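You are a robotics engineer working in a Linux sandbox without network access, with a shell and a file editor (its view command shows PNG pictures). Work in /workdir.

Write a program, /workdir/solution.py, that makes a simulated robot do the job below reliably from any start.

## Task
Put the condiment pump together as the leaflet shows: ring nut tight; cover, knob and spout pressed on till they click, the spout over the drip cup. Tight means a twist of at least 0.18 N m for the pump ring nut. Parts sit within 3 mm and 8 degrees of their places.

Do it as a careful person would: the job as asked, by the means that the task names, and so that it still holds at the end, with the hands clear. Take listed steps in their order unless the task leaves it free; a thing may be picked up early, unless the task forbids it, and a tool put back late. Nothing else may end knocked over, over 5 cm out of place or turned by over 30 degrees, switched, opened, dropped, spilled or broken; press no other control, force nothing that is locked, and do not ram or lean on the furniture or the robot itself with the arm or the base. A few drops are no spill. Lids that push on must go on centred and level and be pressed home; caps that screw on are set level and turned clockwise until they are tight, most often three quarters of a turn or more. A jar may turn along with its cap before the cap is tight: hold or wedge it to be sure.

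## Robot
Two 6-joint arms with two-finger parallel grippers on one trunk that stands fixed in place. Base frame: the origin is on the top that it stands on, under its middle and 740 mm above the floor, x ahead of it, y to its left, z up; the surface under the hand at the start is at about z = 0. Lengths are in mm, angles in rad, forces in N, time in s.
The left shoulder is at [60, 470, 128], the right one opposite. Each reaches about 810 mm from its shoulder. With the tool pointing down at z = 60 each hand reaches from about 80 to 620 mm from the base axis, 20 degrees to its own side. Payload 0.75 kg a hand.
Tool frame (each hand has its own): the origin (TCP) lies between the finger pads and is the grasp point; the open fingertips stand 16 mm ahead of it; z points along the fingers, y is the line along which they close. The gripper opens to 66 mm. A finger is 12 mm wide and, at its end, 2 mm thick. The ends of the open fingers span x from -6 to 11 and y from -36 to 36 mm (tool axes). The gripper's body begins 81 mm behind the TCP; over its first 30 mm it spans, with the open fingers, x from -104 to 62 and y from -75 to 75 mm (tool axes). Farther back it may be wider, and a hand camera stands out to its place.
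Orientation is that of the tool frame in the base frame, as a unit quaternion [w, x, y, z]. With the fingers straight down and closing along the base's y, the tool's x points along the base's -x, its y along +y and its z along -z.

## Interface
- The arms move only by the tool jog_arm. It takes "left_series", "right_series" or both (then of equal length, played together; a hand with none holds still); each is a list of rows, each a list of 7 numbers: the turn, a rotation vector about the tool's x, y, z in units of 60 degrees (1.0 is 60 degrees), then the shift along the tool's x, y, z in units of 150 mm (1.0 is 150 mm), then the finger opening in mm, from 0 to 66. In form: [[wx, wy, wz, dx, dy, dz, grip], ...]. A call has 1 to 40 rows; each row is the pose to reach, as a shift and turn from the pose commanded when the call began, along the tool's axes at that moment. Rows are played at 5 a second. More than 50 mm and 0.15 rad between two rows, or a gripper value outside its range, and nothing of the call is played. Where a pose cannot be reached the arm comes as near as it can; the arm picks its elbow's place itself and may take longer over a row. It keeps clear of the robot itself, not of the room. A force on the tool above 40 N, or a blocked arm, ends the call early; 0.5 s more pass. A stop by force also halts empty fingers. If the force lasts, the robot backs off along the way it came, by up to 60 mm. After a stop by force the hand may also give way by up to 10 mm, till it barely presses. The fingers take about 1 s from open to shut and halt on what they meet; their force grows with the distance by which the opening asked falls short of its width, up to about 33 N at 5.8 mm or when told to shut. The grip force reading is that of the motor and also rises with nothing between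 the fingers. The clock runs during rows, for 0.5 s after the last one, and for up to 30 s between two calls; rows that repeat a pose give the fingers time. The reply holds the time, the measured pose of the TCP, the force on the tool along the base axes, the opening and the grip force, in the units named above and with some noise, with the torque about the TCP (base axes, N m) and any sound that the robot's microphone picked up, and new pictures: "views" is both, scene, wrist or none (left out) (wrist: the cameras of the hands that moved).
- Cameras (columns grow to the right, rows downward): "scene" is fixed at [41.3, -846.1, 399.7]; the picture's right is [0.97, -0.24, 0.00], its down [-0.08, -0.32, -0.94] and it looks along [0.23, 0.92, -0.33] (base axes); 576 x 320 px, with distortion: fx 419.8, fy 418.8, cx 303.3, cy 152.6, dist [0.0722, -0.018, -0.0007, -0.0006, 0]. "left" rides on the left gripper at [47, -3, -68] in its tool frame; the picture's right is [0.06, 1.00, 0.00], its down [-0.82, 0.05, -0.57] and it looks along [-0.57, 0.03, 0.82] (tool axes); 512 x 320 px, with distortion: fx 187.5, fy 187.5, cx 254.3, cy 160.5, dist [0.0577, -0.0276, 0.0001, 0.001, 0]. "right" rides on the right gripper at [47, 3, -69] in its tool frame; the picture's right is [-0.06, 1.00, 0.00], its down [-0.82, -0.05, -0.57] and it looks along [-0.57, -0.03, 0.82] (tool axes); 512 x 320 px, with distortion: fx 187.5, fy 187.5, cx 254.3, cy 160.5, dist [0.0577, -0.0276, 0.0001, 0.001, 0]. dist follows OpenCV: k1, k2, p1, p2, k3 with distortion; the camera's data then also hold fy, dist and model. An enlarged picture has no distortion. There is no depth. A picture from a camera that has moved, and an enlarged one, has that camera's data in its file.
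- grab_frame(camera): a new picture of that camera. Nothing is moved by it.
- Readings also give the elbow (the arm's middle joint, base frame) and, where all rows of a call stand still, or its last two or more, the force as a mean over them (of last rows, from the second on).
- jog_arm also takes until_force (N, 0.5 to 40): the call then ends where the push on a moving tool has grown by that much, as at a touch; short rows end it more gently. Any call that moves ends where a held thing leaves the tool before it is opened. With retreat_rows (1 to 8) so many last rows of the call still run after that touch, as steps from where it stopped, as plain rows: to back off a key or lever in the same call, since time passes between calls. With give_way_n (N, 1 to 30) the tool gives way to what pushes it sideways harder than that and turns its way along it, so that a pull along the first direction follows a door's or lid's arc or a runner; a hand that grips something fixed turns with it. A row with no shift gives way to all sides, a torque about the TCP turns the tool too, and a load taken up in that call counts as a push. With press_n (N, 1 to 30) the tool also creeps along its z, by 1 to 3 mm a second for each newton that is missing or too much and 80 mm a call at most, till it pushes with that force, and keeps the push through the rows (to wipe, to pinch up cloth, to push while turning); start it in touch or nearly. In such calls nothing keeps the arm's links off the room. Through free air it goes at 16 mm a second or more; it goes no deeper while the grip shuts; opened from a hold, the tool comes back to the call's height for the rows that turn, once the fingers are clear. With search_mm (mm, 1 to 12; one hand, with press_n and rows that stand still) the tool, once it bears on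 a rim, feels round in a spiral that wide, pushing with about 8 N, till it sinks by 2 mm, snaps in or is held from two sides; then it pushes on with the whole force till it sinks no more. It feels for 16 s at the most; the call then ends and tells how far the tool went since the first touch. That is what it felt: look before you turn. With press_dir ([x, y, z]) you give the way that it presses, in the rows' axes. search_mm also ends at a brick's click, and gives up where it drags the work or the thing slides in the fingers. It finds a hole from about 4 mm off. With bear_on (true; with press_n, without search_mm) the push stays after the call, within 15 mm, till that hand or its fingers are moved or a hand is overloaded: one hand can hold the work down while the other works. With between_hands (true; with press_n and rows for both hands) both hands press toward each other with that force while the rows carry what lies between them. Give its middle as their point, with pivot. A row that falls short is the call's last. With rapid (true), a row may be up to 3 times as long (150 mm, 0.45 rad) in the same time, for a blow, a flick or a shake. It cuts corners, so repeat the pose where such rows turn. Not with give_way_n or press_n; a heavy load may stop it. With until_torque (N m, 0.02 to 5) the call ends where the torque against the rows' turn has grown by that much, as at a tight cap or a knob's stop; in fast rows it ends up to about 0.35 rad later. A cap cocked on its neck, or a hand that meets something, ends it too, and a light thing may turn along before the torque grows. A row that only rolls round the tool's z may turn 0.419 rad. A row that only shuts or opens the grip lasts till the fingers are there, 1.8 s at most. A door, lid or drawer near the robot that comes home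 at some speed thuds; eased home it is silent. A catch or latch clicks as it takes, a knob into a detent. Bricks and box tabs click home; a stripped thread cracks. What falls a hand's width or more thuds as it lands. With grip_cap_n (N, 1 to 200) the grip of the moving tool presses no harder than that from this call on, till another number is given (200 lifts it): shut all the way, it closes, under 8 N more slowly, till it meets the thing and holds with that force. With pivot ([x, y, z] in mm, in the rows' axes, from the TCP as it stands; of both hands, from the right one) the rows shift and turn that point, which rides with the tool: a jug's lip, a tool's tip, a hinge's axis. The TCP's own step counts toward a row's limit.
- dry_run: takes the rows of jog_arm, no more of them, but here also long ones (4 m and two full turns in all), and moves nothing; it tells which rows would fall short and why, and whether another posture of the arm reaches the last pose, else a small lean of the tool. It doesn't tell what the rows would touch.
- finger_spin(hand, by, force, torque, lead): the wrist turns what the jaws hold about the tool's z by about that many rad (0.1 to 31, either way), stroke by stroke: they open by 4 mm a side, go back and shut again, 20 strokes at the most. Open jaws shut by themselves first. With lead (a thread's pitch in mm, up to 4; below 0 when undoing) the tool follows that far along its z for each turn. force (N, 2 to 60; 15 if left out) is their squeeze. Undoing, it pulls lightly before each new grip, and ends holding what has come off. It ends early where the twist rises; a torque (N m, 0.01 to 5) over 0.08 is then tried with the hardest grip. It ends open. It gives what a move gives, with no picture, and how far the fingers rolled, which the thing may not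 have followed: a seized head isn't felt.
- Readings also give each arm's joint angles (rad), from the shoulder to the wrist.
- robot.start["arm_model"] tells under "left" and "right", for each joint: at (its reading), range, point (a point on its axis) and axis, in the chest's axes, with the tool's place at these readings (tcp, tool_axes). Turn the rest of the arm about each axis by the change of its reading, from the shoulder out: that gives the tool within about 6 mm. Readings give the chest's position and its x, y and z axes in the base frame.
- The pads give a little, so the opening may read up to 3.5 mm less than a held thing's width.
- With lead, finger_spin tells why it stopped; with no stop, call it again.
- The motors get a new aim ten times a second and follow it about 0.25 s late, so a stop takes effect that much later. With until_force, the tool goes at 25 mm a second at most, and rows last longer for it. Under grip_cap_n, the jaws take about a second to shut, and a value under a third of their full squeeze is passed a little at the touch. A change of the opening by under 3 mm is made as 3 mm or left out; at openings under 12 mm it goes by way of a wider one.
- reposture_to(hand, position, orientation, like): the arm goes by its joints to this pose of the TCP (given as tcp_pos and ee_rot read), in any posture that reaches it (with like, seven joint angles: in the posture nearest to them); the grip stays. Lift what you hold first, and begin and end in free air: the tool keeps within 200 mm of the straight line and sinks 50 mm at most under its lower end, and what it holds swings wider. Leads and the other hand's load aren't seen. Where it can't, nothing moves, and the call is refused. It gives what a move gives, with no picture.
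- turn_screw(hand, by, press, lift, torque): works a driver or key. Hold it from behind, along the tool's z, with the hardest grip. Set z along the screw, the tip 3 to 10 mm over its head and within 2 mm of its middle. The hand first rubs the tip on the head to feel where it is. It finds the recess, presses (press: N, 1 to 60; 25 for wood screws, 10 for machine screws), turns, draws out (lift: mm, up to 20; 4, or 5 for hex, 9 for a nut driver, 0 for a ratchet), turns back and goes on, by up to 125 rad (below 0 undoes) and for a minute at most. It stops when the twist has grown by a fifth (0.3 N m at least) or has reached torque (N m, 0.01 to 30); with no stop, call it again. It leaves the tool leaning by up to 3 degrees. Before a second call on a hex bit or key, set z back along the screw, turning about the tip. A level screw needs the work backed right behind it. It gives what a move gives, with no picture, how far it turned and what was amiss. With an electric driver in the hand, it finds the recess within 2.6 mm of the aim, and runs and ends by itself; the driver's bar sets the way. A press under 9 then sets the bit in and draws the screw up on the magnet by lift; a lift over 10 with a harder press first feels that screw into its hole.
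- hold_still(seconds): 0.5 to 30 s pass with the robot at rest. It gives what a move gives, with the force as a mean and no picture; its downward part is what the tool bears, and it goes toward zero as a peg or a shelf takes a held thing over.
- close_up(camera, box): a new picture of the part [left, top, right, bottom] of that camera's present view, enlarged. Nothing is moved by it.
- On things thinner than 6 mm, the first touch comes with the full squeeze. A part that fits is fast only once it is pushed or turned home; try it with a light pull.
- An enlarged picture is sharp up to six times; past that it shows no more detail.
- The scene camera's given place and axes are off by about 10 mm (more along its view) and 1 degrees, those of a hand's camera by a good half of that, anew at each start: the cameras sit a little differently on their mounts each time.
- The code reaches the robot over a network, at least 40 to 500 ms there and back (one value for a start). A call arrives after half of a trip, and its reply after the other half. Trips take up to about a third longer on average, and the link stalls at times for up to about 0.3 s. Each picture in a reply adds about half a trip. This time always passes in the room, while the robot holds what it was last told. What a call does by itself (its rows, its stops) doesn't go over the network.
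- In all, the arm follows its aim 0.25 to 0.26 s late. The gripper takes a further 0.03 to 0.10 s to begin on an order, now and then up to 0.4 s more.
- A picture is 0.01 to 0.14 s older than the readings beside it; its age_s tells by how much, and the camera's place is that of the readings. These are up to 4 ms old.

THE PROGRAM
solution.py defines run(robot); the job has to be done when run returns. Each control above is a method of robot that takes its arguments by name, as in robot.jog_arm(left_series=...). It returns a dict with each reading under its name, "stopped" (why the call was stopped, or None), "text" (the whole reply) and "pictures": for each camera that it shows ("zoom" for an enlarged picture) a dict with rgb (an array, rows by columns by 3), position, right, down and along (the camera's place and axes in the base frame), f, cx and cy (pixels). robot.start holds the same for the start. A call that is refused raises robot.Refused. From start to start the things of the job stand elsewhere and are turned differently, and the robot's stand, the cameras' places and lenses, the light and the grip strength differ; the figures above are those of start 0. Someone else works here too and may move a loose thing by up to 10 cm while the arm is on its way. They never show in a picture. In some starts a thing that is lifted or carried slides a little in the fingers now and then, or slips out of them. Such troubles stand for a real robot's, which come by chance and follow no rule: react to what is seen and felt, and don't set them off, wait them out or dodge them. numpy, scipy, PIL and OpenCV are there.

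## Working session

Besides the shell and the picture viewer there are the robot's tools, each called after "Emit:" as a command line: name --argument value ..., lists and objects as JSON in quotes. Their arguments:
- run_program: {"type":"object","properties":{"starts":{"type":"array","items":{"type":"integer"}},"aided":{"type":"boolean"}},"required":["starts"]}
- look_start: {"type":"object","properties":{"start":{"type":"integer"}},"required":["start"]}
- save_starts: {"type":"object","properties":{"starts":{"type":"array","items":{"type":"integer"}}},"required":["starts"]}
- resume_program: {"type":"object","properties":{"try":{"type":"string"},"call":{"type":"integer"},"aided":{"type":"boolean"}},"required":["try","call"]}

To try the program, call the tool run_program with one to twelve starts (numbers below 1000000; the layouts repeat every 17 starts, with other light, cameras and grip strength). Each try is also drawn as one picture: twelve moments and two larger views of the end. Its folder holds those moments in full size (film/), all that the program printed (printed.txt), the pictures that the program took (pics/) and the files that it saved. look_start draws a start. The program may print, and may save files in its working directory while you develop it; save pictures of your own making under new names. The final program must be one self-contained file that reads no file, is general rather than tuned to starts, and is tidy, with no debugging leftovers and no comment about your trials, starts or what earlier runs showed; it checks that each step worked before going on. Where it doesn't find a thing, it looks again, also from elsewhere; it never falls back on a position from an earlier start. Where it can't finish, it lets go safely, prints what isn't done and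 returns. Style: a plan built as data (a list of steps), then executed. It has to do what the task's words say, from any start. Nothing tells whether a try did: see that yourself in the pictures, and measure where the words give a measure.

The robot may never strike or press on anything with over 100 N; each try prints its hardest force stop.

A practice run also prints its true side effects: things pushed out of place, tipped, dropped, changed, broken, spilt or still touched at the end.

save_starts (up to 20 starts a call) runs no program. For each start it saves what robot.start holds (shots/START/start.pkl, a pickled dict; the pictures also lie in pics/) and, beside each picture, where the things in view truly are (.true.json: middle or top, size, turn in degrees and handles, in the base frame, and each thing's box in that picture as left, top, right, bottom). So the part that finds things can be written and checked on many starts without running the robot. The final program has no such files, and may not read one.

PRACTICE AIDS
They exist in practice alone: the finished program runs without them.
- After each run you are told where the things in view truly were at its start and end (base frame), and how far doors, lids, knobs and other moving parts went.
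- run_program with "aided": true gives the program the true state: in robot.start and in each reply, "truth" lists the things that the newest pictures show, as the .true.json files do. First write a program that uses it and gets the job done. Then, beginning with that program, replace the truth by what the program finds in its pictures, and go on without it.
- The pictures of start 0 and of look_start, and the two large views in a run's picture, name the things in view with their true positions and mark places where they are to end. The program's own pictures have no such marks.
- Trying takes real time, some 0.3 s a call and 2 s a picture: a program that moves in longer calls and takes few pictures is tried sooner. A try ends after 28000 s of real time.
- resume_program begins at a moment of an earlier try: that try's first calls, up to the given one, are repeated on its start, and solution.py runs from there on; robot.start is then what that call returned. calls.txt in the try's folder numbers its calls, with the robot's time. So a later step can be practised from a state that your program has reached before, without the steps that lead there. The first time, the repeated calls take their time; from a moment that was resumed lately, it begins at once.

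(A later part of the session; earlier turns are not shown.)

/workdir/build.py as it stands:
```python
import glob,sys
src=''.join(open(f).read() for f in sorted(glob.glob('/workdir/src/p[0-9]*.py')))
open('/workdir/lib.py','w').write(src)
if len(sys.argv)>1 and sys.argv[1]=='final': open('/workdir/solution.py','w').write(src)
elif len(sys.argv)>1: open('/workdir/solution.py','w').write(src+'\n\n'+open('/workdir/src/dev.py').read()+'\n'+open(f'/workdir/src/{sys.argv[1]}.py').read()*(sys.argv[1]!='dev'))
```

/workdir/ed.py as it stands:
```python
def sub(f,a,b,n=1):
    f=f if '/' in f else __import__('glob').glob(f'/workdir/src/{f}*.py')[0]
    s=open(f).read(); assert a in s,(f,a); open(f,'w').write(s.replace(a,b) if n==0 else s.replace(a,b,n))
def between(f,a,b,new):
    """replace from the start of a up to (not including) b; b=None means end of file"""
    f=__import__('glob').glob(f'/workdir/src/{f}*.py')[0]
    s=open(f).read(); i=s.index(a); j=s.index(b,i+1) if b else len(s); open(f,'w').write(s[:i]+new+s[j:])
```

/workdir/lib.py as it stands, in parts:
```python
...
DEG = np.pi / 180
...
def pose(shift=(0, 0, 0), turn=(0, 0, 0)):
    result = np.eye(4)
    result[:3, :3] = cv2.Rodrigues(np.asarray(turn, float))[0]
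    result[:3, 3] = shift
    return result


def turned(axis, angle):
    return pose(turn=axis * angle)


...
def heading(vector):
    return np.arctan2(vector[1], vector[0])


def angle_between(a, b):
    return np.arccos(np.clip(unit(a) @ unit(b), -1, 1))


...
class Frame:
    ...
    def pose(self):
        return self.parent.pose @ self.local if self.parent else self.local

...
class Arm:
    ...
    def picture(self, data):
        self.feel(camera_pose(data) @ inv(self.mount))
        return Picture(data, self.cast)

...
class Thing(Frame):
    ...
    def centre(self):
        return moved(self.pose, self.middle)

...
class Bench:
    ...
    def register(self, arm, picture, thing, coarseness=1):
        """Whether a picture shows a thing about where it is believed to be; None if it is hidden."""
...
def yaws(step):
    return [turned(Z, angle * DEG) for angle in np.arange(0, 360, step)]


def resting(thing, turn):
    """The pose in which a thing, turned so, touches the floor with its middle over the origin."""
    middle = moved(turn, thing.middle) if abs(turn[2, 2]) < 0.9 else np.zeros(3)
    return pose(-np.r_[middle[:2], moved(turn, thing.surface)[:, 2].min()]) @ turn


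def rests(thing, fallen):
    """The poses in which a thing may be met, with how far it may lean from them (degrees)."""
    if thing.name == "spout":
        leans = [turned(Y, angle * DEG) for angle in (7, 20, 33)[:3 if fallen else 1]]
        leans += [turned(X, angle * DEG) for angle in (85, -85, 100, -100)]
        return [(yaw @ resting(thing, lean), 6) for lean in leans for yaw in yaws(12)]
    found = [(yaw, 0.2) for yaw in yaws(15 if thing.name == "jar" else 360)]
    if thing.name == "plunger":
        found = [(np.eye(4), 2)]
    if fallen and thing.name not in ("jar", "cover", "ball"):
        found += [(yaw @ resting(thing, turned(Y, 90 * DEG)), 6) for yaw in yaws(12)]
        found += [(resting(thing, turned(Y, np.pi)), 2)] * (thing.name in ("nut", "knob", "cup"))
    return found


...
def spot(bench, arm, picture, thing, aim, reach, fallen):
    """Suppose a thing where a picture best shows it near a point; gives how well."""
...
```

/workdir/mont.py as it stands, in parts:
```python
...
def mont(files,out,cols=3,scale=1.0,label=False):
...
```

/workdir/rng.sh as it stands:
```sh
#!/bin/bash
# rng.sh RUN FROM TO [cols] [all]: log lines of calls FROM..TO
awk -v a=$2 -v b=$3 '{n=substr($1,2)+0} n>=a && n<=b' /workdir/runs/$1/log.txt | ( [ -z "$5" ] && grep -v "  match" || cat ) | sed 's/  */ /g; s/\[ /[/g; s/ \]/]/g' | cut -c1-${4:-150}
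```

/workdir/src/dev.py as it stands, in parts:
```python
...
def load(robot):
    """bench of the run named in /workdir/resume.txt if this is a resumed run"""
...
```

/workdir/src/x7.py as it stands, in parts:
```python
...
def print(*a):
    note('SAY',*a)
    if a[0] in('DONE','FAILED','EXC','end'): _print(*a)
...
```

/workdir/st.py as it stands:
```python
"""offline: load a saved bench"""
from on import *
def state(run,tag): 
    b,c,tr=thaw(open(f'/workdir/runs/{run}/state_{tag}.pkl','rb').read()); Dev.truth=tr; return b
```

Emit:
run_program --starts '[52,58,60,65,53,54,55,56,63,67]' --aided true

```text
start 52: the program ran to its end; ended at 2200 s after 1046 calls; force stops 0; side effects: none; picture: runs/046_start52/film.png
truly, at the start (base frame, mm): pump jar middle [339.0, -60.0, 56.0], turned -120.0 degrees; pump barrel middle [330.0, 333.0, 62.0], turned -90.0 degrees; pump spring middle [408.0, 247.0, 32.0], turned 83.0 degrees; pump plunger middle [382.0, -270.0, 49.0], turned 90.0 degrees; portion collar middle [279.0, -418.0, 12.0], turned -29.0 degrees; drip cup middle [429.0, -393.0, 19.0], turned 11.0 degrees; pump cover middle [221.0, 206.0, 20.0], turned -1.0 degrees; pump ring nut middle [274.0, -275.0, 17.0], turned 120.0 degrees; pump knob middle [184.0, -341.0, 18.0], turned 35.0 degrees; pump spout middle [399.0, -490.0, 15.0], turned -99.0 degrees; green drying tray middle [327.0, -345.0, 8.0], turned -90.0 degrees; blue drying tray middle [327.0, 265.0, 15.0], turned -90.0 degrees
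truly, at the end (base frame, mm): pump jar middle [338.0, -61.0, 56.0], turned -119.0 degrees; pump barrel middle [368.0, -79.0, 89.0], turned -59.0 degrees; pump spring middle [367.0, -79.0, 81.0], turned 124.0 degrees; pump plunger middle [368.0, -79.0, 153.0], turned 83.0 degrees; portion collar middle [368.0, -79.0, 159.0], turned -70.0 degrees; drip cup middle [280.0, -30.0, 27.0], turned 101.0 degrees; pump cover middle [368.0, -78.0, 120.0], turned -120.0 degrees; pump ring nut middle [368.0, -78.0, 139.0], turned 36.0 degrees; pump knob middle [368.0, -79.0, 202.0], turned -52.0 degrees; pump spout middle [307.0, -43.0, 145.0], turned -119.0 degrees; green drying tray middle [327.0, -345.0, 8.0], turned -90.0 degrees; blue drying tray middle [327.0, 265.0, 15.0], turned -90.0 degrees
DONE
end 1046 1697

start 58: the program ran to its end; ended at 2240 s after 1011 calls; force stops 0; side effects: none; picture: runs/046_start58/film.png
truly, at the start (base frame, mm): pump jar middle [288.0, 84.0, 56.0], turned -72.0 degrees; pump barrel middle [456.0, 284.0, 62.0], turned -141.0 degrees; valve ball middle [229.0, 471.0, 11.0], turned 104.0 degrees; pump spring middle [452.0, 410.0, 32.0], turned 173.0 degrees; pump plunger middle [353.0, -170.0, 49.0], turned 84.0 degrees; portion collar middle [377.0, -307.0, 12.0], turned 130.0 degrees; drip cup middle [309.0, -222.0, 19.0], turned -22.0 degrees; pump cover middle [272.0, 315.0, 20.0], turned -55.0 degrees; pump ring nut middle [209.0, -156.0, 17.0], turned -96.0 degrees; pump knob middle [192.0, -274.0, 18.0], turned 16.0 degrees; pump spout middle [303.0, -388.0, 14.0], turned -120.0 degrees; green drying tray middle [291.0, -239.0, 8.0], turned -96.0 degrees; condiment pump leaflet middle [597.0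, 60.0, 133.0], turned -90.0 degrees; blue drying tray middle [327.0, 365.0, 15.0], turned -90.0 degrees
truly, at the end (base frame, mm): pump jar middle [288.0, 84.0, 56.0], turned -72.0 degrees; pump barrel middle [321.0, 95.0, 89.0], turned 180.0 degrees; valve ball middle [321.0, 95.0, 41.0], turned 25.0 degrees; pump spring middle [321.0, 95.0, 81.0], turned -111.0 degrees; pump plunger middle [321.0, 94.0, 153.0], turned 59.0 degrees; portion collar middle [321.0, 95.0, 159.0], turned 72.0 degrees; drip cup middle [226.0, 65.0, 27.0], turned -107.0 degrees; pump cover middle [322.0, 95.0, 120.0], turned -73.0 degrees; pump ring nut middle [322.0, 95.0, 139.0], turned 166.0 degrees; pump knob middle [321.0, 94.0, 202.0], turned -26.0 degrees; pump spout middle [254.0, 74.0, 145.0], turned -74.0 degrees; blue drying tray middle [327.0, 365.0, 15.0], turned -90.0 degrees; green drying tray middle [291.0, -239.0, 8.0], turned -96.0 degrees
DONE
end 1011 1841

start 60: the program ran to its end; ended at 2216 s after 1072 calls; force stops 0; side effects: none; picture: runs/046_start60/film.png
truly, at the start (base frame, mm): pump jar middle [307.0, -53.0, 56.0], turned -112.0 degrees; pump barrel middle [321.0, 337.0, 62.0], turned -25.0 degrees; pump spring middle [371.0, 188.0, 32.0], turned 22.0 degrees; pump plunger middle [382.0, -270.0, 49.0], turned 90.0 degrees; portion collar middle [434.0, -398.0, 12.0], turned -107.0 degrees; drip cup middle [462.0, -348.0, 19.0], turned -4.0 degrees; pump cover middle [249.0, 229.0, 20.0], turned 2.0 degrees; pump ring nut middle [212.0, -248.0, 17.0], turned -139.0 degrees; pump knob middle [180.0, -335.0, 18.0], turned 86.0 degrees; pump spout middle [442.0, -473.0, 12.0], turned 156.0 degrees; green drying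 tray middle [327.0, -345.0, 8.0], turned -90.0 degrees; condiment pump leaflet middle [597.0, -40.0, 133.0], turned -90.0 degrees; blue drying tray middle [327.0, 265.0, 15.0], turned -90.0 degrees
truly, at the end (base frame, mm): pump jar middle [306.0, -54.0, 56.0], turned -112.0 degrees; pump barrel middle [339.0, -67.0, 89.0], turned 25.0 degrees; pump plunger middle [339.0, -67.0, 153.0], turned 163.0 degrees; portion collar middle [339.0, -67.0, 159.0], turned -126.0 degrees; drip cup middle [246.0, -29.0, 27.0], turned 98.0 degrees; pump cover middle [339.0, -67.0, 120.0], turned -110.0 degrees; pump ring nut middle [339.0, -67.0, 139.0], turned 94.0 degrees; pump knob middle [339.0, -67.0, 202.0], turned -137.0 degrees; pump spout middle [273.0, -42.0, 145.0], turned -111.0 degrees; green drying tray middle [327.0, -345.0, 8.0], turned -90.0 degrees; blue drying tray middle [327.0, 265.0, 15.0], turned -90.0 degrees
DONE
end 1072 1892

start 65: the program ran to its end; ended at 2128 s after 1044 calls; force stops 0; side effects: none; picture: runs/046_start65/film.png
truly, at the start (base frame, mm): pump jar middle [317.0, -2.0, 56.0], turned -111.0 degrees; pump barrel middle [392.0, 266.0, 62.0], turned 96.0 degrees; pump spring middle [446.0, 432.0, 32.0], turned 149.0 degrees; pump plunger middle [382.0, -220.0, 49.0], turned 90.0 degrees; portion collar middle [467.0, -234.0, 12.0], turned -4.0 degrees; drip cup middle [452.0, -376.0, 19.0], turned -95.0 degrees; pump cover middle [272.0, 265.0, 20.0], turned -55.0 degrees; pump ring nut middle [237.0, -220.0, 17.0], turned -90.0 degrees; pump knob middle [179.0, -324.0, 18.0], turned 131.0 degrees; pump spout middle [344.0, -369.0, 30.0], turned -110.0 degrees; green drying tray middle [327.0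, -295.0, 8.0], turned -90.0 degrees; blue drying tray middle [327.0, 315.0, 15.0], turned -90.0 degrees
truly, at the end (base frame, mm): pump jar middle [317.0, -2.0, 56.0], turned -111.0 degrees; pump barrel middle [349.0, -16.0, 89.0], turned 91.0 degrees; valve ball middle [349.0, -16.0, 41.0], turned 116.0 degrees; pump spring middle [349.0, -16.0, 81.0], turned -99.0 degrees; pump plunger middle [349.0, -15.0, 153.0], turned 142.0 degrees; portion collar middle [349.0, -15.0, 159.0], turned 142.0 degrees; drip cup middle [257.0, 23.0, 27.0], turned -78.0 degrees; pump cover middle [349.0, -15.0, 120.0], turned -112.0 degrees; pump ring nut middle [349.0, -15.0, 139.0], turned 150.0 degrees; pump knob middle [349.0, -15.0, 202.0], turned 4.0 degrees; pump spout middle [284.0, 12.0, 145.0], turned -112.0 degrees; green drying tray middle [327.0, -295.0, 8.0], turned -90.0 degrees; blue drying tray middle [327.0, 315.0, 15.0], turned -90.0 degrees
DONE
end 1044 1788

start 53: the program ran to its end; ended at 1142 s after 562 calls; force stops 0; side effects: none; picture: runs/046_start53/film.png
truly, at the start (base frame, mm): pump jar middle [328.0, 14.0, 56.0], turned -99.0 degrees; pump barrel middle [433.0, 417.0, 62.0], turned 41.0 degrees; valve ball middle [138.0, 314.0, 7.0], turned -171.0 degrees; pump spring middle [392.0, 263.0, 32.0], turned 41.0 degrees; pump plunger middle [382.0, -220.0, 49.0], turned 90.0 degrees; portion collar middle [466.0, -213.0, 12.0], turned 138.0 degrees; drip cup middle [296.0, -271.0, 19.0], turned -40.0 degrees; pump cover middle [242.0, 282.0, 20.0], turned 65.0 degrees; pump ring nut middle [274.0, -185.0, 17.0], turned -128.0 degrees; pump knob middle [97.0, -270.0, 14.0], turned 49.0 degrees; pump spout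 middle [344.0, -369.0, 30.0], turned -110.0 degrees; condiment pump leaflet middle [597.0, 10.0, 133.0], turned -90.0 degrees; green drying tray middle [327.0, -295.0, 8.0], turned -90.0 degrees; blue drying tray middle [327.0, 315.0, 15.0], turned -90.0 degrees
truly, at the end (base frame, mm): pump jar middle [328.0, 14.0, 56.0], turned -99.0 degrees; pump barrel middle [363.0, 8.0, 89.0], turned 5.0 degrees; pump plunger middle [389.0, -213.0, 50.0], turned 81.0 degrees; portion collar middle [466.0, -213.0, 12.0], turned 138.0 degrees; drip cup middle [296.0, -271.0, 19.0], turned -40.0 degrees; pump cover middle [362.0, 8.0, 120.0], turned -99.0 degrees; pump ring nut middle [274.0, -185.0, 17.0], turned -128.0 degrees; pump knob middle [97.0, -270.0, 14.0], turned 49.0 degrees; pump spout middle [344.0, -369.0, 30.0], turned -111.0 degrees; blue drying tray middle [327.0, 315.0, 15.0], turned -90.0 degrees; green drying tray middle [327.0, -295.0, 8.0], turned -90.0 degrees
FAILED giving up on the plunger
end 562 1010

start 54: the program ran to its end; ended at 3501 s after 1297 calls; force stops 0; side effects: none; picture: runs/046_start54/film.png
truly, at the start (base frame, mm): pump jar middle [360.0, -45.0, 56.0], turned -94.0 degrees; pump barrel middle [320.0, 426.0, 62.0], turned -69.0 degrees; valve ball middle [197.0, 382.0, 11.0], turned 169.0 degrees; pump spring middle [448.0, 299.0, 32.0], turned 1.0 degrees; pump plunger middle [382.0, -220.0, 49.0], turned 90.0 degrees; portion collar middle [441.0, -329.0, 12.0], turned -97.0 degrees; drip cup middle [447.0, -249.0, 19.0], turned -143.0 degrees; pump cover middle [272.0, 265.0, 20.0], turned -55.0 degrees; pump ring nut middle [201.0, -201.0, 17.0], turned -54.0 degrees; pump knob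 middle [76.0, -294.0, 14.0], turned 113.0 degrees; pump spout middle [344.0, -369.0, 30.0], turned -110.0 degrees; green drying tray middle [327.0, -295.0, 8.0], turned -90.0 degrees; condiment pump leaflet middle [597.0, 10.0, 133.0], turned -90.0 degrees; blue drying tray middle [327.0, 315.0, 15.0], turned -90.0 degrees
truly, at the end (base frame, mm): pump jar middle [360.0, -45.0, 56.0], turned -94.0 degrees; pump barrel middle [394.0, -47.0, 89.0], turned 134.0 degrees; valve ball middle [394.0, -47.0, 41.0], turned 8.0 degrees; pump spring middle [395.0, -47.0, 81.0], turned -118.0 degrees; pump plunger middle [372.0, -226.0, 51.0], turned 76.0 degrees; portion collar middle [441.0, -329.0, 12.0], turned -97.0 degrees; drip cup middle [447.0, -249.0, 19.0], turned -143.0 degrees; pump cover middle [394.0, -47.0, 120.0], turned -94.0 degrees; pump ring nut middle [201.0, -201.0, 17.0], turned -54.0 degrees; pump knob middle [76.0, -294.0, 14.0], turned 113.0 degrees; pump spout middle [345.0, -369.0, 30.0], turned -110.0 degrees; blue drying tray middle [327.0, 315.0, 15.0], turned -90.0 degrees; green drying tray middle [327.0, -295.0, 8.0], turned -90.0 degrees
FAILED giving up on the plunger
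end 1297 2700

start 55: the program ran to its end; ended at 2212 s after 1028 calls; force stops 0; side effects: none; picture: runs/046_start55/film.png
truly, at the start (base frame, mm): pump jar middle [337.0, -45.0, 56.0], turned -79.0 degrees; pump barrel middle [451.0, 316.0, 62.0], turned 5.0 degrees; valve ball middle [204.0, 390.0, 11.0], turned -145.0 degrees; pump spring middle [287.0, 435.0, 32.0], turned 30.0 degrees; pump plunger middle [382.0, -220.0, 49.0], turned 90.0 degrees; portion collar middle [294.0, -261.0, 12.0], turned -153.0 degrees; drip cup middle [447.0, -402.0, 19.0], turned -31.0 degrees; pump cover middle [219.0, 290.0, 20.0], turned -90.0 degrees; pump ring nut middle [240.0, -196.0, 17.0], turned -48.0 degrees; pump knob middle [207.0, -327.0, 18.0], turned -2.0 degrees; pump spout middle [344.0, -369.0, 30.0], turned -110.0 degrees; green drying tray middle [327.0, -295.0, 8.0], turned -90.0 degrees; condiment pump leaflet middle [597.0, 10.0, 133.0], turned -90.0 degrees; blue drying tray middle [327.0, 315.0, 15.0], turned -90.0 degrees
truly, at the end (base frame, mm): pump jar middle [337.0, -48.0, 56.0], turned -81.0 degrees; pump barrel middle [371.0, -42.0, 89.0], turned -16.0 degrees; valve ball middle [371.0, -42.0, 41.0], turned -25.0 degrees; pump spring middle [372.0, -42.0, 81.0], turned 163.0 degrees; pump plunger middle [371.0, -42.0, 153.0], turned 114.0 degrees; portion collar middle [371.0, -42.0, 159.0], turned 96.0 degrees; drip cup middle [273.0, -57.0, 27.0], turned 92.0 degrees; pump cover middle [372.0, -42.0, 120.0], turned -81.0 degrees; pump ring nut middle [372.0, -42.0, 139.0], turned -119.0 degrees; pump knob middle [371.0, -42.0, 202.0], turned -111.0 degrees; pump spout middle [302.0, -54.0, 145.0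], turned -81.0 degrees; blue drying tray middle [327.0, 315.0, 15.0], turned -90.0 degrees; green drying tray middle [327.0, -295.0, 8.0], turned -90.0 degrees
DONE
end 1028 1861

start 56: the program ran to its end; ended at 2929 s after 1280 calls; force stops 0; side effects: none; picture: runs/046_start56/film.png
truly, at the start (base frame, mm): pump jar middle [355.0, 7.0, 56.0], turned -120.0 degrees; pump barrel middle [446.0, 312.0, 62.0], turned -113.0 degrees; pump spring middle [293.0, 418.0, 32.0], turned -149.0 degrees; pump plunger middle [382.0, -220.0, 49.0], turned 90.0 degrees; portion collar middle [437.0, -346.0, 12.0], turned -148.0 degrees; drip cup middle [333.0, -295.0, 19.0], turned 140.0 degrees; pump cover middle [262.0, 263.0, 20.0], turned 20.0 degrees; pump ring nut middle [270.0, -202.0, 17.0], turned 75.0 degrees; pump knob middle [218.0, -278.0, 18.0], turned 76.0 degrees; pump spout middle [344.0, -369.0, 30.0], turned -110.0 degrees; condiment pump leaflet middle [597.0, 10.0, 133.0], turned -90.0 degrees; green drying tray middle [327.0, -295.0, 8.0], turned -90.0 degrees; blue drying tray middle [327.0, 315.0, 15.0], turned -90.0 degrees
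truly, at the end (base frame, mm): pump jar middle [355.0, 6.0, 56.0], turned -120.0 degrees; pump barrel middle [386.0, -11.0, 89.0], turned -127.0 degrees; valve ball middle [386.0, -11.0, 41.0], turned -90.0 degrees; pump spring middle [386.0, -12.0, 81.0], turned -52.0 degrees; pump plunger middle [386.0, -12.0, 153.0], turned 150.0 degrees; portion collar middle [386.0, -11.0, 159.0], turned 162.0 degrees; drip cup middle [300.0, 38.0, 27.0], turned -56.0 degrees; pump cover middle [386.0, -11.0, 120.0], turned -121.0 degrees; pump ring nut middle [386.0, -11.0, 139.0], turned -28.0 degrees; pump knob middle [386.0, -12.0, 202.0], turned -80.0 degrees; pump spout middle [325.0, 25.0, 145.0], turned -121.0 degrees; blue drying tray middle [327.0, 315.0, 15.0], turned -90.0 degrees; green drying tray middle [327.0, -295.0, 8.0], turned -90.0 degrees
DONE
end 1280 2280

start 63: the program ran to its end; ended at 2474 s after 1141 calls; force stops 0; side effects: none; picture: runs/046_start63/film.png
truly, at the start (base frame, mm): pump jar middle [336.0, 45.0, 56.0], turned -109.0 degrees; pump barrel middle [430.0, 425.0, 62.0], turned 170.0 degrees; valve ball middle [137.0, 265.0, 7.0], turned 5.0 degrees; pump spring middle [444.0, 288.0, 32.0], turned 96.0 degrees; pump plunger middle [382.0, -170.0, 49.0], turned 90.0 degrees; portion collar middle [421.0, -325.0, 12.0], turned 138.0 degrees; drip cup middle [448.0, -164.0, 19.0], turned -67.0 degrees; pump cover middle [272.0, 315.0, 20.0], turned -55.0 degrees; pump ring nut middle [237.0, -170.0, 17.0], turned -90.0 degrees; pump knob middle [199.0, -236.0, 18.0], turned -4.0 degrees; pump spout middle [345.0, -320.0, 32.0], turned -110.0 degrees; green drying tray middle [327.0, -245.0, 8.0],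 turned -90.0 degrees; condiment pump leaflet middle [597.0, 60.0, 133.0], turned -90.0 degrees; blue drying tray middle [327.0, 365.0, 15.0], turned -90.0 degrees
truly, at the end (base frame, mm): pump jar middle [336.0, 46.0, 56.0], turned -108.0 degrees; pump barrel middle [370.0, 36.0, 89.0], turned 55.0 degrees; pump spring middle [369.0, 36.0, 81.0], turned 89.0 degrees; pump plunger middle [370.0, 36.0, 153.0], turned 55.0 degrees; portion collar middle [370.0, 35.0, 159.0], turned 62.0 degrees; drip cup middle [275.0, 67.0, 27.0], turned 44.0 degrees; pump cover middle [369.0, 35.0, 120.0], turned -108.0 degrees; pump ring nut middle [369.0, 35.0, 139.0], turned 119.0 degrees; pump knob middle [370.0, 36.0, 202.0], turned -98.0 degrees; pump spout middle [303.0, 58.0, 145.0], turned -109.0 degrees; blue drying tray middle [327.0, 365.0, 15.0], turned -90.0 degrees; green drying tray middle [327.0, -245.0, 8.0], turned -90.0 degrees
DONE
end 1141 1961

start 67: the program ran to its end; ended at 2521 s after 1056 calls; force stops 0; side effects: none; picture: runs/046_start67/film.png
truly, at the start (base frame, mm): pump jar middle [295.0, 45.0, 56.0], turned -118.0 degrees; pump barrel middle [409.0, 297.0, 62.0], turned -150.0 degrees; pump spring middle [476.0, 396.0, 32.0], turned 45.0 degrees; pump plunger middle [382.0, -220.0, 49.0], turned 90.0 degrees; portion collar middle [359.0, -320.0, 12.0], turned -154.0 degrees; drip cup middle [454.0, -218.0, 19.0], turned 38.0 degrees; pump cover middle [272.0, 265.0, 20.0], turned -55.0 degrees; pump ring nut middle [251.0, -280.0, 17.0], turned 148.0 degrees; pump knob middle [237.0, -355.0, 18.0], turned 162.0 degrees; pump spout middle [344.0, -369.0, 30.0], turned -110.0 degrees; green drying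 tray middle [327.0, -295.0, 8.0], turned -90.0 degrees; condiment pump leaflet middle [597.0, 10.0, 133.0], turned -90.0 degrees; blue drying tray middle [327.0, 315.0, 15.0], turned -90.0 degrees
truly, at the end (base frame, mm): pump jar middle [296.0, 46.0, 56.0], turned -117.0 degrees; pump barrel middle [327.0, 31.0, 89.0], turned 107.0 degrees; valve ball middle [327.0, 31.0, 41.0], turned 150.0 degrees; pump spring middle [328.0, 31.0, 81.0], turned 48.0 degrees; pump plunger middle [327.0, 30.0, 153.0], turned -177.0 degrees; portion collar middle [327.0, 30.0, 159.0], turned 123.0 degrees; drip cup middle [238.0, 74.0, 27.0], turned -164.0 degrees; pump cover middle [327.0, 30.0, 120.0], turned -117.0 degrees; pump ring nut middle [327.0, 30.0, 139.0], turned 4.0 degrees; pump knob middle [327.0, 30.0, 202.0], turned 121.0 degrees; pump spout middle [265.0, 63.0, 145.0], turned -119.0 degrees; green drying tray middle [327.0, -295.0, 8.0], turned -90.0 degrees; blue drying tray middle [327.0, 315.0, 15.0], turned -90.0 degrees
DONE
end 1056 1905
```

```bash
cd /workdir; cat sum.sh; for s in 53 54; do echo == $s; grep -n "SAY\|DROPS\|RECOVER\|WHERE" runs/046_start$s/log.txt | cut -c1-220; done
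```

```text
#!/bin/bash
# sum.sh RUN: troubles and sounds per start
for d in $(ls -d /workdir/runs/$1_start* | sort -V); do echo "== ${d##*_}: $(grep -E "SOUND|STEP" $d/log.txt | sed -E "s/\[[0-9]+\] STEP (...).*/\1/; s/ SOUND \['heard: /:/; s/'\]//; s/\[([0-9]+)\]/\1/" | tr '\n' ' ')"
grep -E "SAY|WHERE|RECOVER FAILED|Traceback|Error" $d/log.txt | grep -vE "SAY (end|DONE)" | sed -E 's/  */ /g; s/was stopped: stopped in row [0-9]+ \(\w+ hand\)//; s/\(the readings.*//; s/command < //g; s/ < carry_out//; s/^\[[0-9]+\] WHERE/    @/' | cut -c1-110 | head -${2:-14}; done
== 53
345:[142] DROPS {np.str_('cover'): 34.198751895053135, np.str_('cup'): 27.232693752248036, np.str_('plunger'): 25.737381553922134}
361:[159] SAY cover: INJECTED drop from 34
362:[159] WHERE pick_up < fetch < bring < press_on < carry_out
365:[161] RECOVERED [None, None] est-truth [ 2.33  4.28 -3.9 ] truth [238.0, 283.0, 20.0] tilt 0 yaw 64.0 est tilt 0.0 yaw 90.0 age 0
470:[247] SAY cover: clicked home
693:[433] SAY plunger: INJECTED drop from 26
694:[433] WHERE pick_up < fetch < bring < set_in < carry_out
697:[435] RECOVERED [None, None] est-truth [ 0.22 -0.92 -5.  ] truth [389.0, -213.0, 50.0] tilt 14 yaw 81.0 est tilt 0.0 yaw 90.0 age 0
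816:[461] SAY plunger: the plunger does not show clearly
817:[461] WHERE revisit < fetch < bring < set_in < carry_out
818:[461] RECOVERED [None, None] est-truth [ 2.15  2.4  -0.52] truth [389.0, -213.0, 50.0] tilt 14 yaw 81.0 est tilt 1.5 yaw 90.0 age 0
936:[485] SAY plunger: the plunger does not show clearly
937:[485] WHERE revisit < fetch < bring < set_in < carry_out
938:[485] RECOVERED [None, None] est-truth [ 2.12  2.15 -0.81] truth [389.0, -213.0, 50.0] tilt 14 yaw 81.0 est tilt 1.5 yaw 90.0 age 0
1056:[509] SAY plunger: the plunger does not show clearly
1057:[509] WHERE revisit < fetch < bring < set_in < carry_out
1058:[509] RECOVERED [None, None] est-truth [ 1.83  2.25 -1.  ] truth [389.0, -213.0, 50.0] tilt 14 yaw 81.0 est tilt 1.4 yaw 90.0 age 0
1176:[533] SAY plunger: the plunger does not show clearly
1177:[533] WHERE revisit < fetch < bring < set_in < carry_out
1178:[533] RECOVERED [None, None] est-truth [ 1.63  2.39 -0.9 ] truth [389.0, -213.0, 50.0] tilt 14 yaw 81.0 est tilt 1.5 yaw 90.0 age 0
1296:[557] SAY plunger: the plunger does not show clearly
1297:[557] WHERE revisit < fetch < bring < set_in < carry_out
1298:[557] RECOVERED [None, None] est-truth [ 1.43  2.1  -1.05] truth [389.0, -213.0, 50.0] tilt 14 yaw 81.0 est tilt 1.4 yaw 90.0 age 0
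1299:[557] SAY FAILED giving up on the plunger
1303:[562] SAY end 562 1010
== 54
364:[147] DROPS {np.str_('spout'): 47.878535532718765, np.str_('plunger'): 35.25978627898908, np.str_('barrel'): 28.035021830866604}
440:[213] SAY cover: clicked home
467:[240] SAY barrel: INJECTED drop from 28
468:[240] WHERE pick_up < fetch < bring < set_in < carry_out
471:[242] RECOVERED [None, None] est-truth [-5.04  2.91 -4.5 ] truth [319.0, 424.0, 62.0] tilt 0 yaw -71.0 est tilt 0.0 yaw 90.0 age 0
744:[453] SAY plunger: INJECTED drop from 35
745:[453] WHERE pick_up < fetch < bring < set_in < carry_out
748:[455] RECOVERED [None, None] est-truth [ 7.88  8.42 -6.  ] truth [372.0, -226.0, 51.0] tilt 17 yaw 76.0 est tilt 0.0 yaw 90.0 age 0
2218:[615] SAY plunger: the plunger is nowhere to be seen
2219:[615] WHERE find_again < revisit < fetch < bring < set_in < carry_out
2220:[615] RECOVERED [None, None] est-truth [  7.88   8.42 -51.  ] truth [372.0, -226.0, 51.0] tilt 17 yaw 76.0 est tilt 0.0 yaw 90.0 age 0
3609:[784] SAY plunger: the plunger is nowhere to be seen
3610:[784] WHERE find_again < revisit < fetch < bring < set_in < carry_out
3611:[784] RECOVERED [None, None] est-truth [  7.88   8.42 -51.  ] truth [372.0, -226.0, 51.0] tilt 17 yaw 76.0 est tilt 0.0 yaw 90.0 age 0
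5030:[947] SAY plunger: the plunger is nowhere to be seen
5031:[947] WHERE find_again < revisit < fetch < bring < set_in < carry_out
5032:[947] RECOVERED [None, None] est-truth [  7.88   8.42 -51.  ] truth [372.0, -226.0, 51.0] tilt 17 yaw 76.0 est tilt 0.0 yaw 90.0 age 0
6555:[1124] SAY plunger: the plunger is nowhere to be seen
6556:[1124] WHERE find_again < revisit < fetch < bring < set_in < carry_out
6557:[1124] RECOVERED [None, None] est-truth [  7.88   8.42 -51.  ] truth [372.0, -226.0, 51.0] tilt 17 yaw 76.0 est tilt 0.0 yaw 90.0 age 0
8027:[1293] SAY plunger: the plunger is nowhere to be seen
8028:[1293] WHERE find_again < revisit < fetch < bring < set_in < carry_out
8029:[1293] RECOVERED [None, None] est-truth [  7.88   8.42 -51.  ] truth [372.0, -226.0, 51.0] tilt 17 yaw 76.0 est tilt 0.0 yaw 90.0 age 0
8030:[1293] SAY FAILED giving up on the plunger
8033:[1297] SAY end 1297 2700
```

```bash
cd /workdir && for s in 52 58 60 65 55 56 63 67; do echo == $s; grep  "SAY\|CONTRAST" runs/046_start$s/log.txt | grep -v "clicked\|DONE\|end " | cut -c1-150; done
```

```text
== 52
[154] SAY cover: INJECTED drop from 30
[264] SAY barrel: INJECTED drop from 27
[393] CONTRAST ball 9.54
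[455] CONTRAST spring 6.55
[475] SAY plunger: INJECTED drop from 35
[712] SAY nut: tight at 0.57 N m
[973] SAY spout: the spout points the wrong way
== 58
[297] CONTRAST ball 8.09
[325] SAY spring: INJECTED drop from 43
[388] CONTRAST spring 4.71
[607] SAY nut: tight at 0.60 N m
[653] SAY collar: INJECTED drop from 23
[822] SAY cup: INJECTED drop from 31
[870] SAY cup: the cup has moved
[903] SAY cup: the cup had to be taken anew
== 60
[230] SAY barrel: INJECTED drop from 36
[257] SAY barrel: the left arm was stopped: stopped in row 8 (left hand): the held thing left the tool; the commanded pose is now the measured one
[386] CONTRAST ball 11.46
[411] SAY spring: INJECTED drop from 38
[475] CONTRAST spring 6.50
[704] SAY nut: tight at 0.45 N m
[790] SAY knob: INJECTED drop from 48
== 65
[288] SAY ball: INJECTED drop from 24
[351] CONTRAST ball 7.88
[424] CONTRAST spring 3.12
[694] SAY nut: tight at 0.58 N m
[789] SAY knob: INJECTED drop from 22
[885] SAY cup: INJECTED drop from 42
== 55
[339] CONTRAST ball 6.88
[371] SAY spring: INJECTED drop from 27
[434] CONTRAST spring 4.70
[518] SAY nut: INJECTED drop from 42
[730] SAY nut: tight at 0.40 N m
[876] SAY cup: INJECTED drop from 29
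== 56
[387] SAY cover: INJECTED drop from 36
[524] SAY barrel: INJECTED drop from 25
[644] CONTRAST ball 10.49
[700] CONTRAST spring 6.59
[781] SAY nut: INJECTED drop from 32
[1025] SAY nut: tight at 0.83 N m
== 63
[238] SAY barrel: INJECTED drop from 24
[265] SAY barrel: the left arm was stopped: stopped in row 9 (left hand): the held thing left the tool; the commanded pose is now the measured one
[358] SAY ball: INJECTED drop from 26
[415] CONTRAST ball 6.03
[465] CONTRAST spring 6.25
[494] SAY plunger: INJECTED drop from 23
[757] SAY nut: tight at 0.57 N m
[1022] SAY spout: the left arm was stopped: stopped in row 13 (left hand): the held thing left the tool; the commanded pose is now the measured one
== 67
[153] SAY cover: INJECTED drop from 49
[188] SAY cover: the left arm was stopped: stopped in row 11 (left hand): the held thing left the tool; the commanded pose is now the measured one
[215] SAY cover: the left arm was stopped: stopped in row 8 (left hand): the held thing left the tool; the commanded pose is now the measured one
[357] SAY ball: INJECTED drop from 23
[420] CONTRAST ball 7.57
[446] SAY spring: INJECTED drop from 23
[514] CONTRAST spring 5.80
[743] SAY nut: tight at 0.54 N m
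```

```bash
cd /workdir && rm -f v/a.png; cat > t17.py <<'E'
from st import *
def pics_near(run,P,last=400,fmin=500,side=-1,tol=(120,70)):
    fs=sorted(glob.glob(f'/workdir/runs/{run}/pics/*_zoom.png'),key=lambda f:int(os.path.basename(f).split('_')[0]))[-last:]
    for f in fs:
        d=json.load(open(f[:-4]+'.json')); p=np.array(P,float)-d['position']; c=np.array([p@d['right'],p@d['down'],p@d['along']])
        u=c[:2]/c[2]*d['f']+(d['cx'],d['cy'])
        if c[2]<0 or d['f']<fmin or abs(u[0]-256)>tol[0] or abs(u[1]-160)>tol[1]: continue
        d['rgb']=cv2.imread(f)[...,::-1].copy(); yield f,d
if __name__=='__main__':
    a=[f for f,d in pics_near('046_start53',(389,-213,50),40,300)][:3]
    b=[f for f,d in pics_near('046_start54',(372,-226,51),100,300)][:3]
    print(a,b); mont.mont(a+b,'v/a.png',3)
E
python t17.py
```

```text
['/workdir/runs/046_start53/pics/532_zoom.png', '/workdir/runs/046_start53/pics/533_zoom.png', '/workdir/runs/046_start53/pics/535_zoom.png'] ['/workdir/runs/046_start54/pics/1201_zoom.png', '/workdir/runs/046_start54/pics/1204_zoom.png', '/workdir/runs/046_start54/pics/1207_zoom.png']
```

View /workdir/v/a.png

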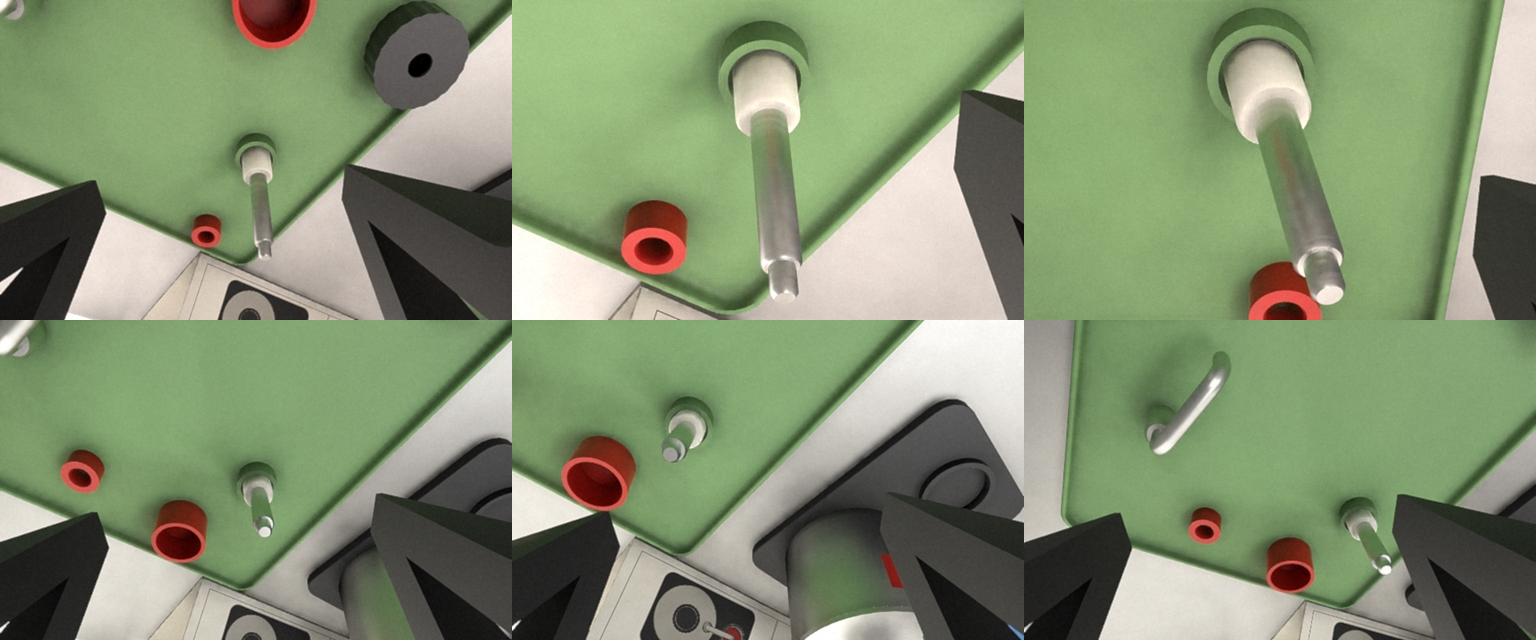

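```bash
cd /workdir && python - <<'E'
from ed import *
sub('p5','''    if fallen and thing.name not in ("jar", "cover", "ball"):
        found +=''','''    if fallen and thing.name not in ("jar", "ball"):
        found += [(yaw @ resting(thing, turned(Y, 13 * DEG)), 6) for yaw in yaws(30)]
    if fallen and thing.name not in ("jar", "cover", "ball"):
        found +=''')
E
python build.py x11; cat > t18.py <<'E'
from t17 import *
for run,P,last in(('046_start53',(389,-213,50),40),('046_start54',(372,-226,51),100)):
  for n,(f,d) in enumerate(pics_near(run,P,last,300,tol=(160,100))):
    if n>7: break
    b=state(run,'spring'); th=b.things['plunger']; th.found=False; arm=b.arms[1]
    pic=arm.picture(d); arm.gap=66
    t=time.time(); m=spot(b,arm,pic,th,np.array([*P[:2],0.]),27 if d['f']>500 else 100,True); b.register(arm,pic,th,3)
    print(run,os.path.basename(f),round(d['f']),round(m,2),th.centre.round(0),round(angle_between(th.pose[:3,2],Z)/DEG),round(heading(th.pose[:3,2])/DEG),round(time.time()-t,1))
E
python t18.py; grep SAVED runs/046_start5[34]/log.txt
```

```text
046_start53 532_zoom.png 363 0.82 [ 393. -210.   50.] 13 47 2.0
046_start53 533_zoom.png 805 0.8 [ 394. -209.   50.] 13 47 1.6
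046_start53 535_zoom.png 825 0.82 [ 393. -209.   50.] 13 49 1.9
046_start53 538_zoom.png 798 0.76 [ 393. -209.   50.] 13 45 1.8
046_start53 540_zoom.png 365 0.83 [ 393. -209.   50.] 13 46 2.1
046_start53 541_zoom.png 805 0.79 [ 394. -209.   50.] 14 47 1.6
046_start53 543_zoom.png 832 0.81 [ 393. -209.   50.] 13 49 1.9
046_start53 546_zoom.png 798 0.76 [ 393. -209.   50.] 13 45 1.8
046_start54 1201_zoom.png 368 0.83 [ 370. -224.   50.] 17 -149 2.1
046_start54 1204_zoom.png 366 0.81 [ 371. -223.   50.] 17 -150 2.1
046_start54 1207_zoom.png 365 0.83 [ 370. -224.   51.] 17 -147 2.0
046_start54 1208_zoom.png 988 0.74 [ 370. -224.   51.] 17 -148 1.9
046_start54 1210_zoom.png 365 0.83 [ 370. -223.   49.] 17 -150 1.9
046_start54 1213_zoom.png 363 0.85 [ 369. -224.   52.] 18 -149 2.1
046_start54 1214_zoom.png 856 0.8 [ 370. -224.   52.] 18 -149 1.8
046_start54 1217_zoom.png 755 0.74 [ 370. -224.   52.] 17 -149 2.2
runs/046_start53/log.txt:[131] SAVED survey 131
runs/046_start53/log.txt:[247] SAVED cover 247
runs/046_start53/log.txt:[308] SAVED barrel 308
runs/046_start53/log.txt:[357] SAVED ball 357
runs/046_start53/log.txt:[413] SAVED spring 413
runs/046_start54/log.txt:[139] SAVED survey 139
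runs/046_start54/log.txt:[213] SAVED cover 213
runs/046_start54/log.txt:[310] SAVED barrel 310
runs/046_start54/log.txt:[362] SAVED ball 362
runs/046_start54/log.txt:[422] SAVED spring 422
```

```bash
cd /workdir && ./rng.sh 046_start60 228 290 200 | grep -v "match\|travel" | cut -c1-200 | head -40; echo; ./rng.sh 046_start67 150 240 200 | grep -v "match\|travel" | cut -c1-200 | head -50
```

```text
[228] grip l 40.20 -> 40.10 0.00
[230] grip l 0.00 -> 0.00 24.80
[230] SAY barrel: INJECTED drop from 36
[230] WHERE pick_up < fetch < bring < set_in < carry_out
[231] grip l 0.00 -> 0.00 24.90
[232] push l [0. 0. 0.] tcp [314.99 347.86 159.92] F [-1.89 -1.19 -0.43] T [0.19 -0.22 0.15] lag [-16. 12. -3. 24. -13. -27.]
[232] RECOVERED [None, None] est-truth [-2.36 4.21 -4.5] truth [319.0, 340.0, 62.0] tilt 0 yaw -24.0 est tilt 0.0 yaw 90.0 age 0
[235] grip l 66.00 -> 66.10 0.10
[237] EXAMINE barrel 0.76 True est-truth [-3.67 2.4 -0.66] truth [319.0, 340.0, 62.0] tilt 0 yaw -24.0 est tilt 0.1 yaw 90.0 age 0
[242] PLAN direct_hold 8.77
[243] grip l 47.00 -> 47.00 0.10
[247] line l to [309.4 325. 142.6] err [0.57 0.26 1.11] rot [0.16 0.16 0.19] F [0. 1.8 -1.3] gap 47.00 Tz -0.01
[249] line l to [313.1 338.6 125.8] err [-0.19 -0.16 -0.24] rot [-0.05 0.25 0.2] F [-0.2 0.4 -0.5] gap 47.00 Tz 0.09
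[251] line l to [313.1 338.5 125.8] err [0.21 0.4 -1.1] rot [-0.17 -0.21 -0.24] F [2.9 -3.8 -0.9] gap 47.00 Tz 0.18
[253] grip l 0.00 -> 35.80 32.60
[255] line l to [312.7 338.8 137.4] err [-0.19 0.18 -1.5] rot [-0.09 -0.06 0.12] F [0.2 0.5 -3.7] gap 35.30 Tz -0.07
[256] line l to [312.5 339. 153.9] err [-0.67 0.47 -1.34] rot [-0.16 -0.02 0.17] F [-0.3 1.7 -5.7] gap 35.30 Tz -0.13
[257] STOPPED jog_arm stopped in row 8 (left hand): the held thing left the tool; the commanded pose is now the measured one
[257] STOPTEXT ["left joints allow a turn about the tool's z of: [5.236, -0.698]", 'stopped in row 8 (left hand): the held thing left the tool; the commanded pose is now the measured one'] from [-0.86
[257] SAY barrel: the left arm was stopped: stopped in row 8 (left hand): the held thing left the tool; the commanded pose is now the measured one
[257] WHERE command < command < follow < follow < line < pick_up < pick_up < fetch < bring < set_in < carry_out
[258] grip l 0.00 -> 0.00 24.80
[259] push l [0. 0. 0.] tcp [311.91 339.57 177.87] F [0.62 -1.02 -2.31] T [0.16 0.18 0.14] lag [-0. -0. 4. -0. -1. -2.]
[259] RECOVERED [None, None] est-truth [-3.06 4.45 -4.5] truth [316.0, 339.0, 62.0] tilt 0 yaw -30.0 est tilt 0.0 yaw 90.0 age 0
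[262] grip l 66.00 -> 66.10 0.00
[264] EXAMINE barrel 0.78 True est-truth [-4.97 2.59 -0.61] truth [316.0, 339.0, 62.0] tilt 0 yaw -30.0 est tilt 0.1 yaw 90.0 age 0
[269] PLAN direct_hold 8.76
[270] grip l 47.00 -> 47.00 0.20
[275] line l to [323.9 355.2 142.6] err [0.64 0.86 -1.38] rot [-0.01 0.11 -0.34] F [4. 0.4 0.5] gap 47.00 Tz -0.15
[277] line l to [313.9 345.1 125.8] err [-0.04 -0.61 -0.59] rot [-0.1 0. -0.06] F [0.8 1.2 0.1] gap 47.00 Tz -0.17
[279] line l to [313.9 345.1 125.8] err [0.57 -0.95 -0.14] rot [-0.17 0.17 -0.1] F [2.6 -0.6 -0.2] gap 47.00 Tz 0.02
[281] line l to [313.9 345.1 125.8] err [-0.62 -0.53 -0.08] rot [0.09 -0.09 -0.09] F [0.3 0. -0.9] gap 47.00 Tz -0.03
[283] line l to [313.9 345.1 125.8] err [0.19 -0.5 0.46] rot [0.04 0.01 -0.08] F [3. -0.5 -1.1] gap 47.00 Tz 0.01
[285] grip l 0.00 -> 35.50 32.70
[287] line l to [313.5 344. 138.4] err [0.36 0.45 -1.48] rot [0.02 0.04 0.34] F [3.1 -0.2 -1.9] gap 35.50 Tz 0.09
[288] line l to [313.9 344.5 154.9] err [-0.72 0.88 -1.25] rot [0.11 0.09 -0.07] F [-2.3 -0.2 -3.7] gap 35.50 Tz 0.07
[289] line l to [313.2 345.4 178.6] err [0.59 0.56 -2.09] rot [0.23 -0.07 -0.] F [3. 0.3 -2.3] gap 35.50 Tz -0.05
[290] INHAND barrel left tilt 39.80 merit 8.76 spot [3.68 -0.05 9.59] turn [0.11 -0.2 -0.03] gap 35.50

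[150] line l to [273.7 266.8 84.6] err [-0.05 1.35 -2.44] rot [-0.06 0.31 -0.02] F [-0.1 -0.3 -4.7] gap 36.40 Tz 0.02
[151] grip l 40.40 -> 40.30 0.10
[153] grip l 0.00 -> 0.00 23.90
[153] SAY cover: INJECTED drop from 49
[153] WHERE pick_up < fetch < bring < press_on < carry_out
[154] grip l 0.00 -> 0.00 23.40
[155] push l [0. 0. 0.] tcp [273.92 267.75 83.23] F [-0.03 -0.35 -0.53] T [0.13 0.13 -0.04] lag [-2. 13. 1. 16. 3. -13.]
[155] RECOVERED [None, None] est-truth [1.39 1.82 -3.9] truth [272.0, 267.0, 20.0] tilt 0 yaw -55.0 est tilt 0.0 yaw 90.0 age 0
[158] grip l 66.00 -> 66.10 0.10
[160] EXAMINE cover 0.68 True est-truth [2.39 2.63 -0.05] truth [272.0, 267.0, 20.0] tilt 0 yaw -55.0 est tilt 0.0 yaw 90.8 age 0
[162] NIPPLE 213 0.74 second 0.20
[165] NIPPLE 213 0.69 second 0.21
[166] ASK True 10.76
[167] ASK False -1.49
[167] PLAN direct_hold 8.91
[168] grip l 47.80 -> 47.90 0.10
[172] line l to [271.5 271.7 59.8] err [-0.36 -0.88 0.29] rot [-0.09 -0.08 -0.02] F [-0.2 0.2 0.2] gap 47.90 Tz 0.05
[174] line l to [274.4 269.3 38.2] err [-1.35 -1.79 0.79] rot [0.16 -0.01 0.17] F [-2.3 1.2 -1.1] gap 47.90 Tz -0.06
[176] line l to [274.4 269.3 38.2] err [-0.5 -0.62 -0.12] rot [0.24 -0.12 0.23] F [-0.1 0.7 -0.8] gap 47.90 Tz -0.03
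[178] grip l 0.00 -> 36.40 32.70
[180] line l to [275. 269.5 50.4] err [-0.41 0.8 -2.46] rot [-0.28 0.31 -0.11] F [1.1 -1.5 -4.1] gap 36.40 Tz -0.01
[181] line l to [274.6 270.3 65.9] err [-0.36 1.91 -2.08] rot [-0.39 0.48 -0.17] F [3.3 -1.9 -3.7] gap 36.40 Tz 0.02
[182] line l to [274.2 272.2 88.8] err [-0.66 1.66 -2.47] rot [-0.17 0.4 -0.07] F [3. -2.5 -2.9] gap 36.40 Tz 0.06
[183] INHAND cover left tilt 9.21 merit 8.91 spot [2.88 -0.04 9.87] turn [0.03 0.17 -0.14] gap 36.40
[184] grip r 66.00 -> 65.50 0.20
[188] STOPPED jog_arm stopped in row 11 (left hand): the held thing left the tool; the commanded pose is now the measured one
[188] SOUND ['heard: thud']
[188] STOPTEXT ["left joints allow a turn about the tool's z of: [2.967, -2.967]", 'heard: thud', 'stopped in row 11 (left hand): the held thing left the tool; the commanded pose is now the measured o
[188] SAY cover: the left arm was stopped: stopped in row 11 (left hand): the held thing left the tool; the commanded pose is now the measured one
[189] grip l 0.00 -> 0.00 24.00
[190] push l [0. 0. 0.] tcp [276.78 271.57 189.9] F [0.07 0.38 -3.48] T [-0.08 0. -0.02] lag [1. 0. 0. -3. 0. 1.]
[190] RECOVERED [None, None] est-truth [4.13 -6.33 -3.9] truth [272.0, 279.0, 20.0] tilt 0 yaw -54.0 est tilt 0.0 yaw 90.0 age 0
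[192] grip l 66.00 -> 65.50 0.00
[194] EXAMINE cover 0.68 True est-truth [2.91 1.7 -0.] truth [272.0, 279.0, 20.0] tilt 0 yaw -54.0 est tilt 0.0 yaw 88.3 age 0
[196] NIPPLE 216 0.70 second 0.20
[199] NIPPLE 216 0.66 second 0.23
[200] ASK True 5.95
[201] ASK False 14.87
[201] PLAN direct_hold 8.91
[202] grip l 47.80 -> 47.60 0.00
[206] line l to [271.5 288.2 59.] err [-0.88 -0.24 0.05] rot [-0.23 -0.08 -0.28] F [-1.8 0.9 -0.8] gap 47.60 Tz -0.02
[208] line l to [272.8 284.6 37.3] err [-0.36 0.57 -0.47] rot [-0.05 -0.2 0.05] F [-0.4 0.3 -0.6] gap 47.60 Tz 0.00
[210] line l to [272.8 284.6 37.3] err [0. 1.05 -0.24] rot [-0.2 -0.07 -0.34] F [-1.3 1. -0.1] gap 47.60 Tz -0.09
[212] grip l 0.00 -> 36.40 32.70
[214] line l to [272.6 284.1 49.6] err [-0.63 0.15 -1.75] rot [0.15 -0.06 -0.19] F [2.7 -2.6 -3.2] gap 36.40 Tz 0.03
[215] STOPPED jog_arm stopped in row 8 (left hand): the held thing left the tool; the commanded pose is now the measured one
[215] STOPTEXT ["left joints allow a turn about the tool's z of: [5.585, -0.524]", 'stopped in row 8 (left hand): the held thing left the tool; the commanded pose is now the measured one'] from [-0.66
[215] SAY cover: the left arm was stopped: stopped in row 8 (left hand): the held thing left the tool; the commanded pose is now the measured one
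[215] WHERE command < command < follow < follow < line < pick_up < pick_up < fetch < bring < press_on < carry_out
[216] grip l 0.00 -> 0.00 24.90
```

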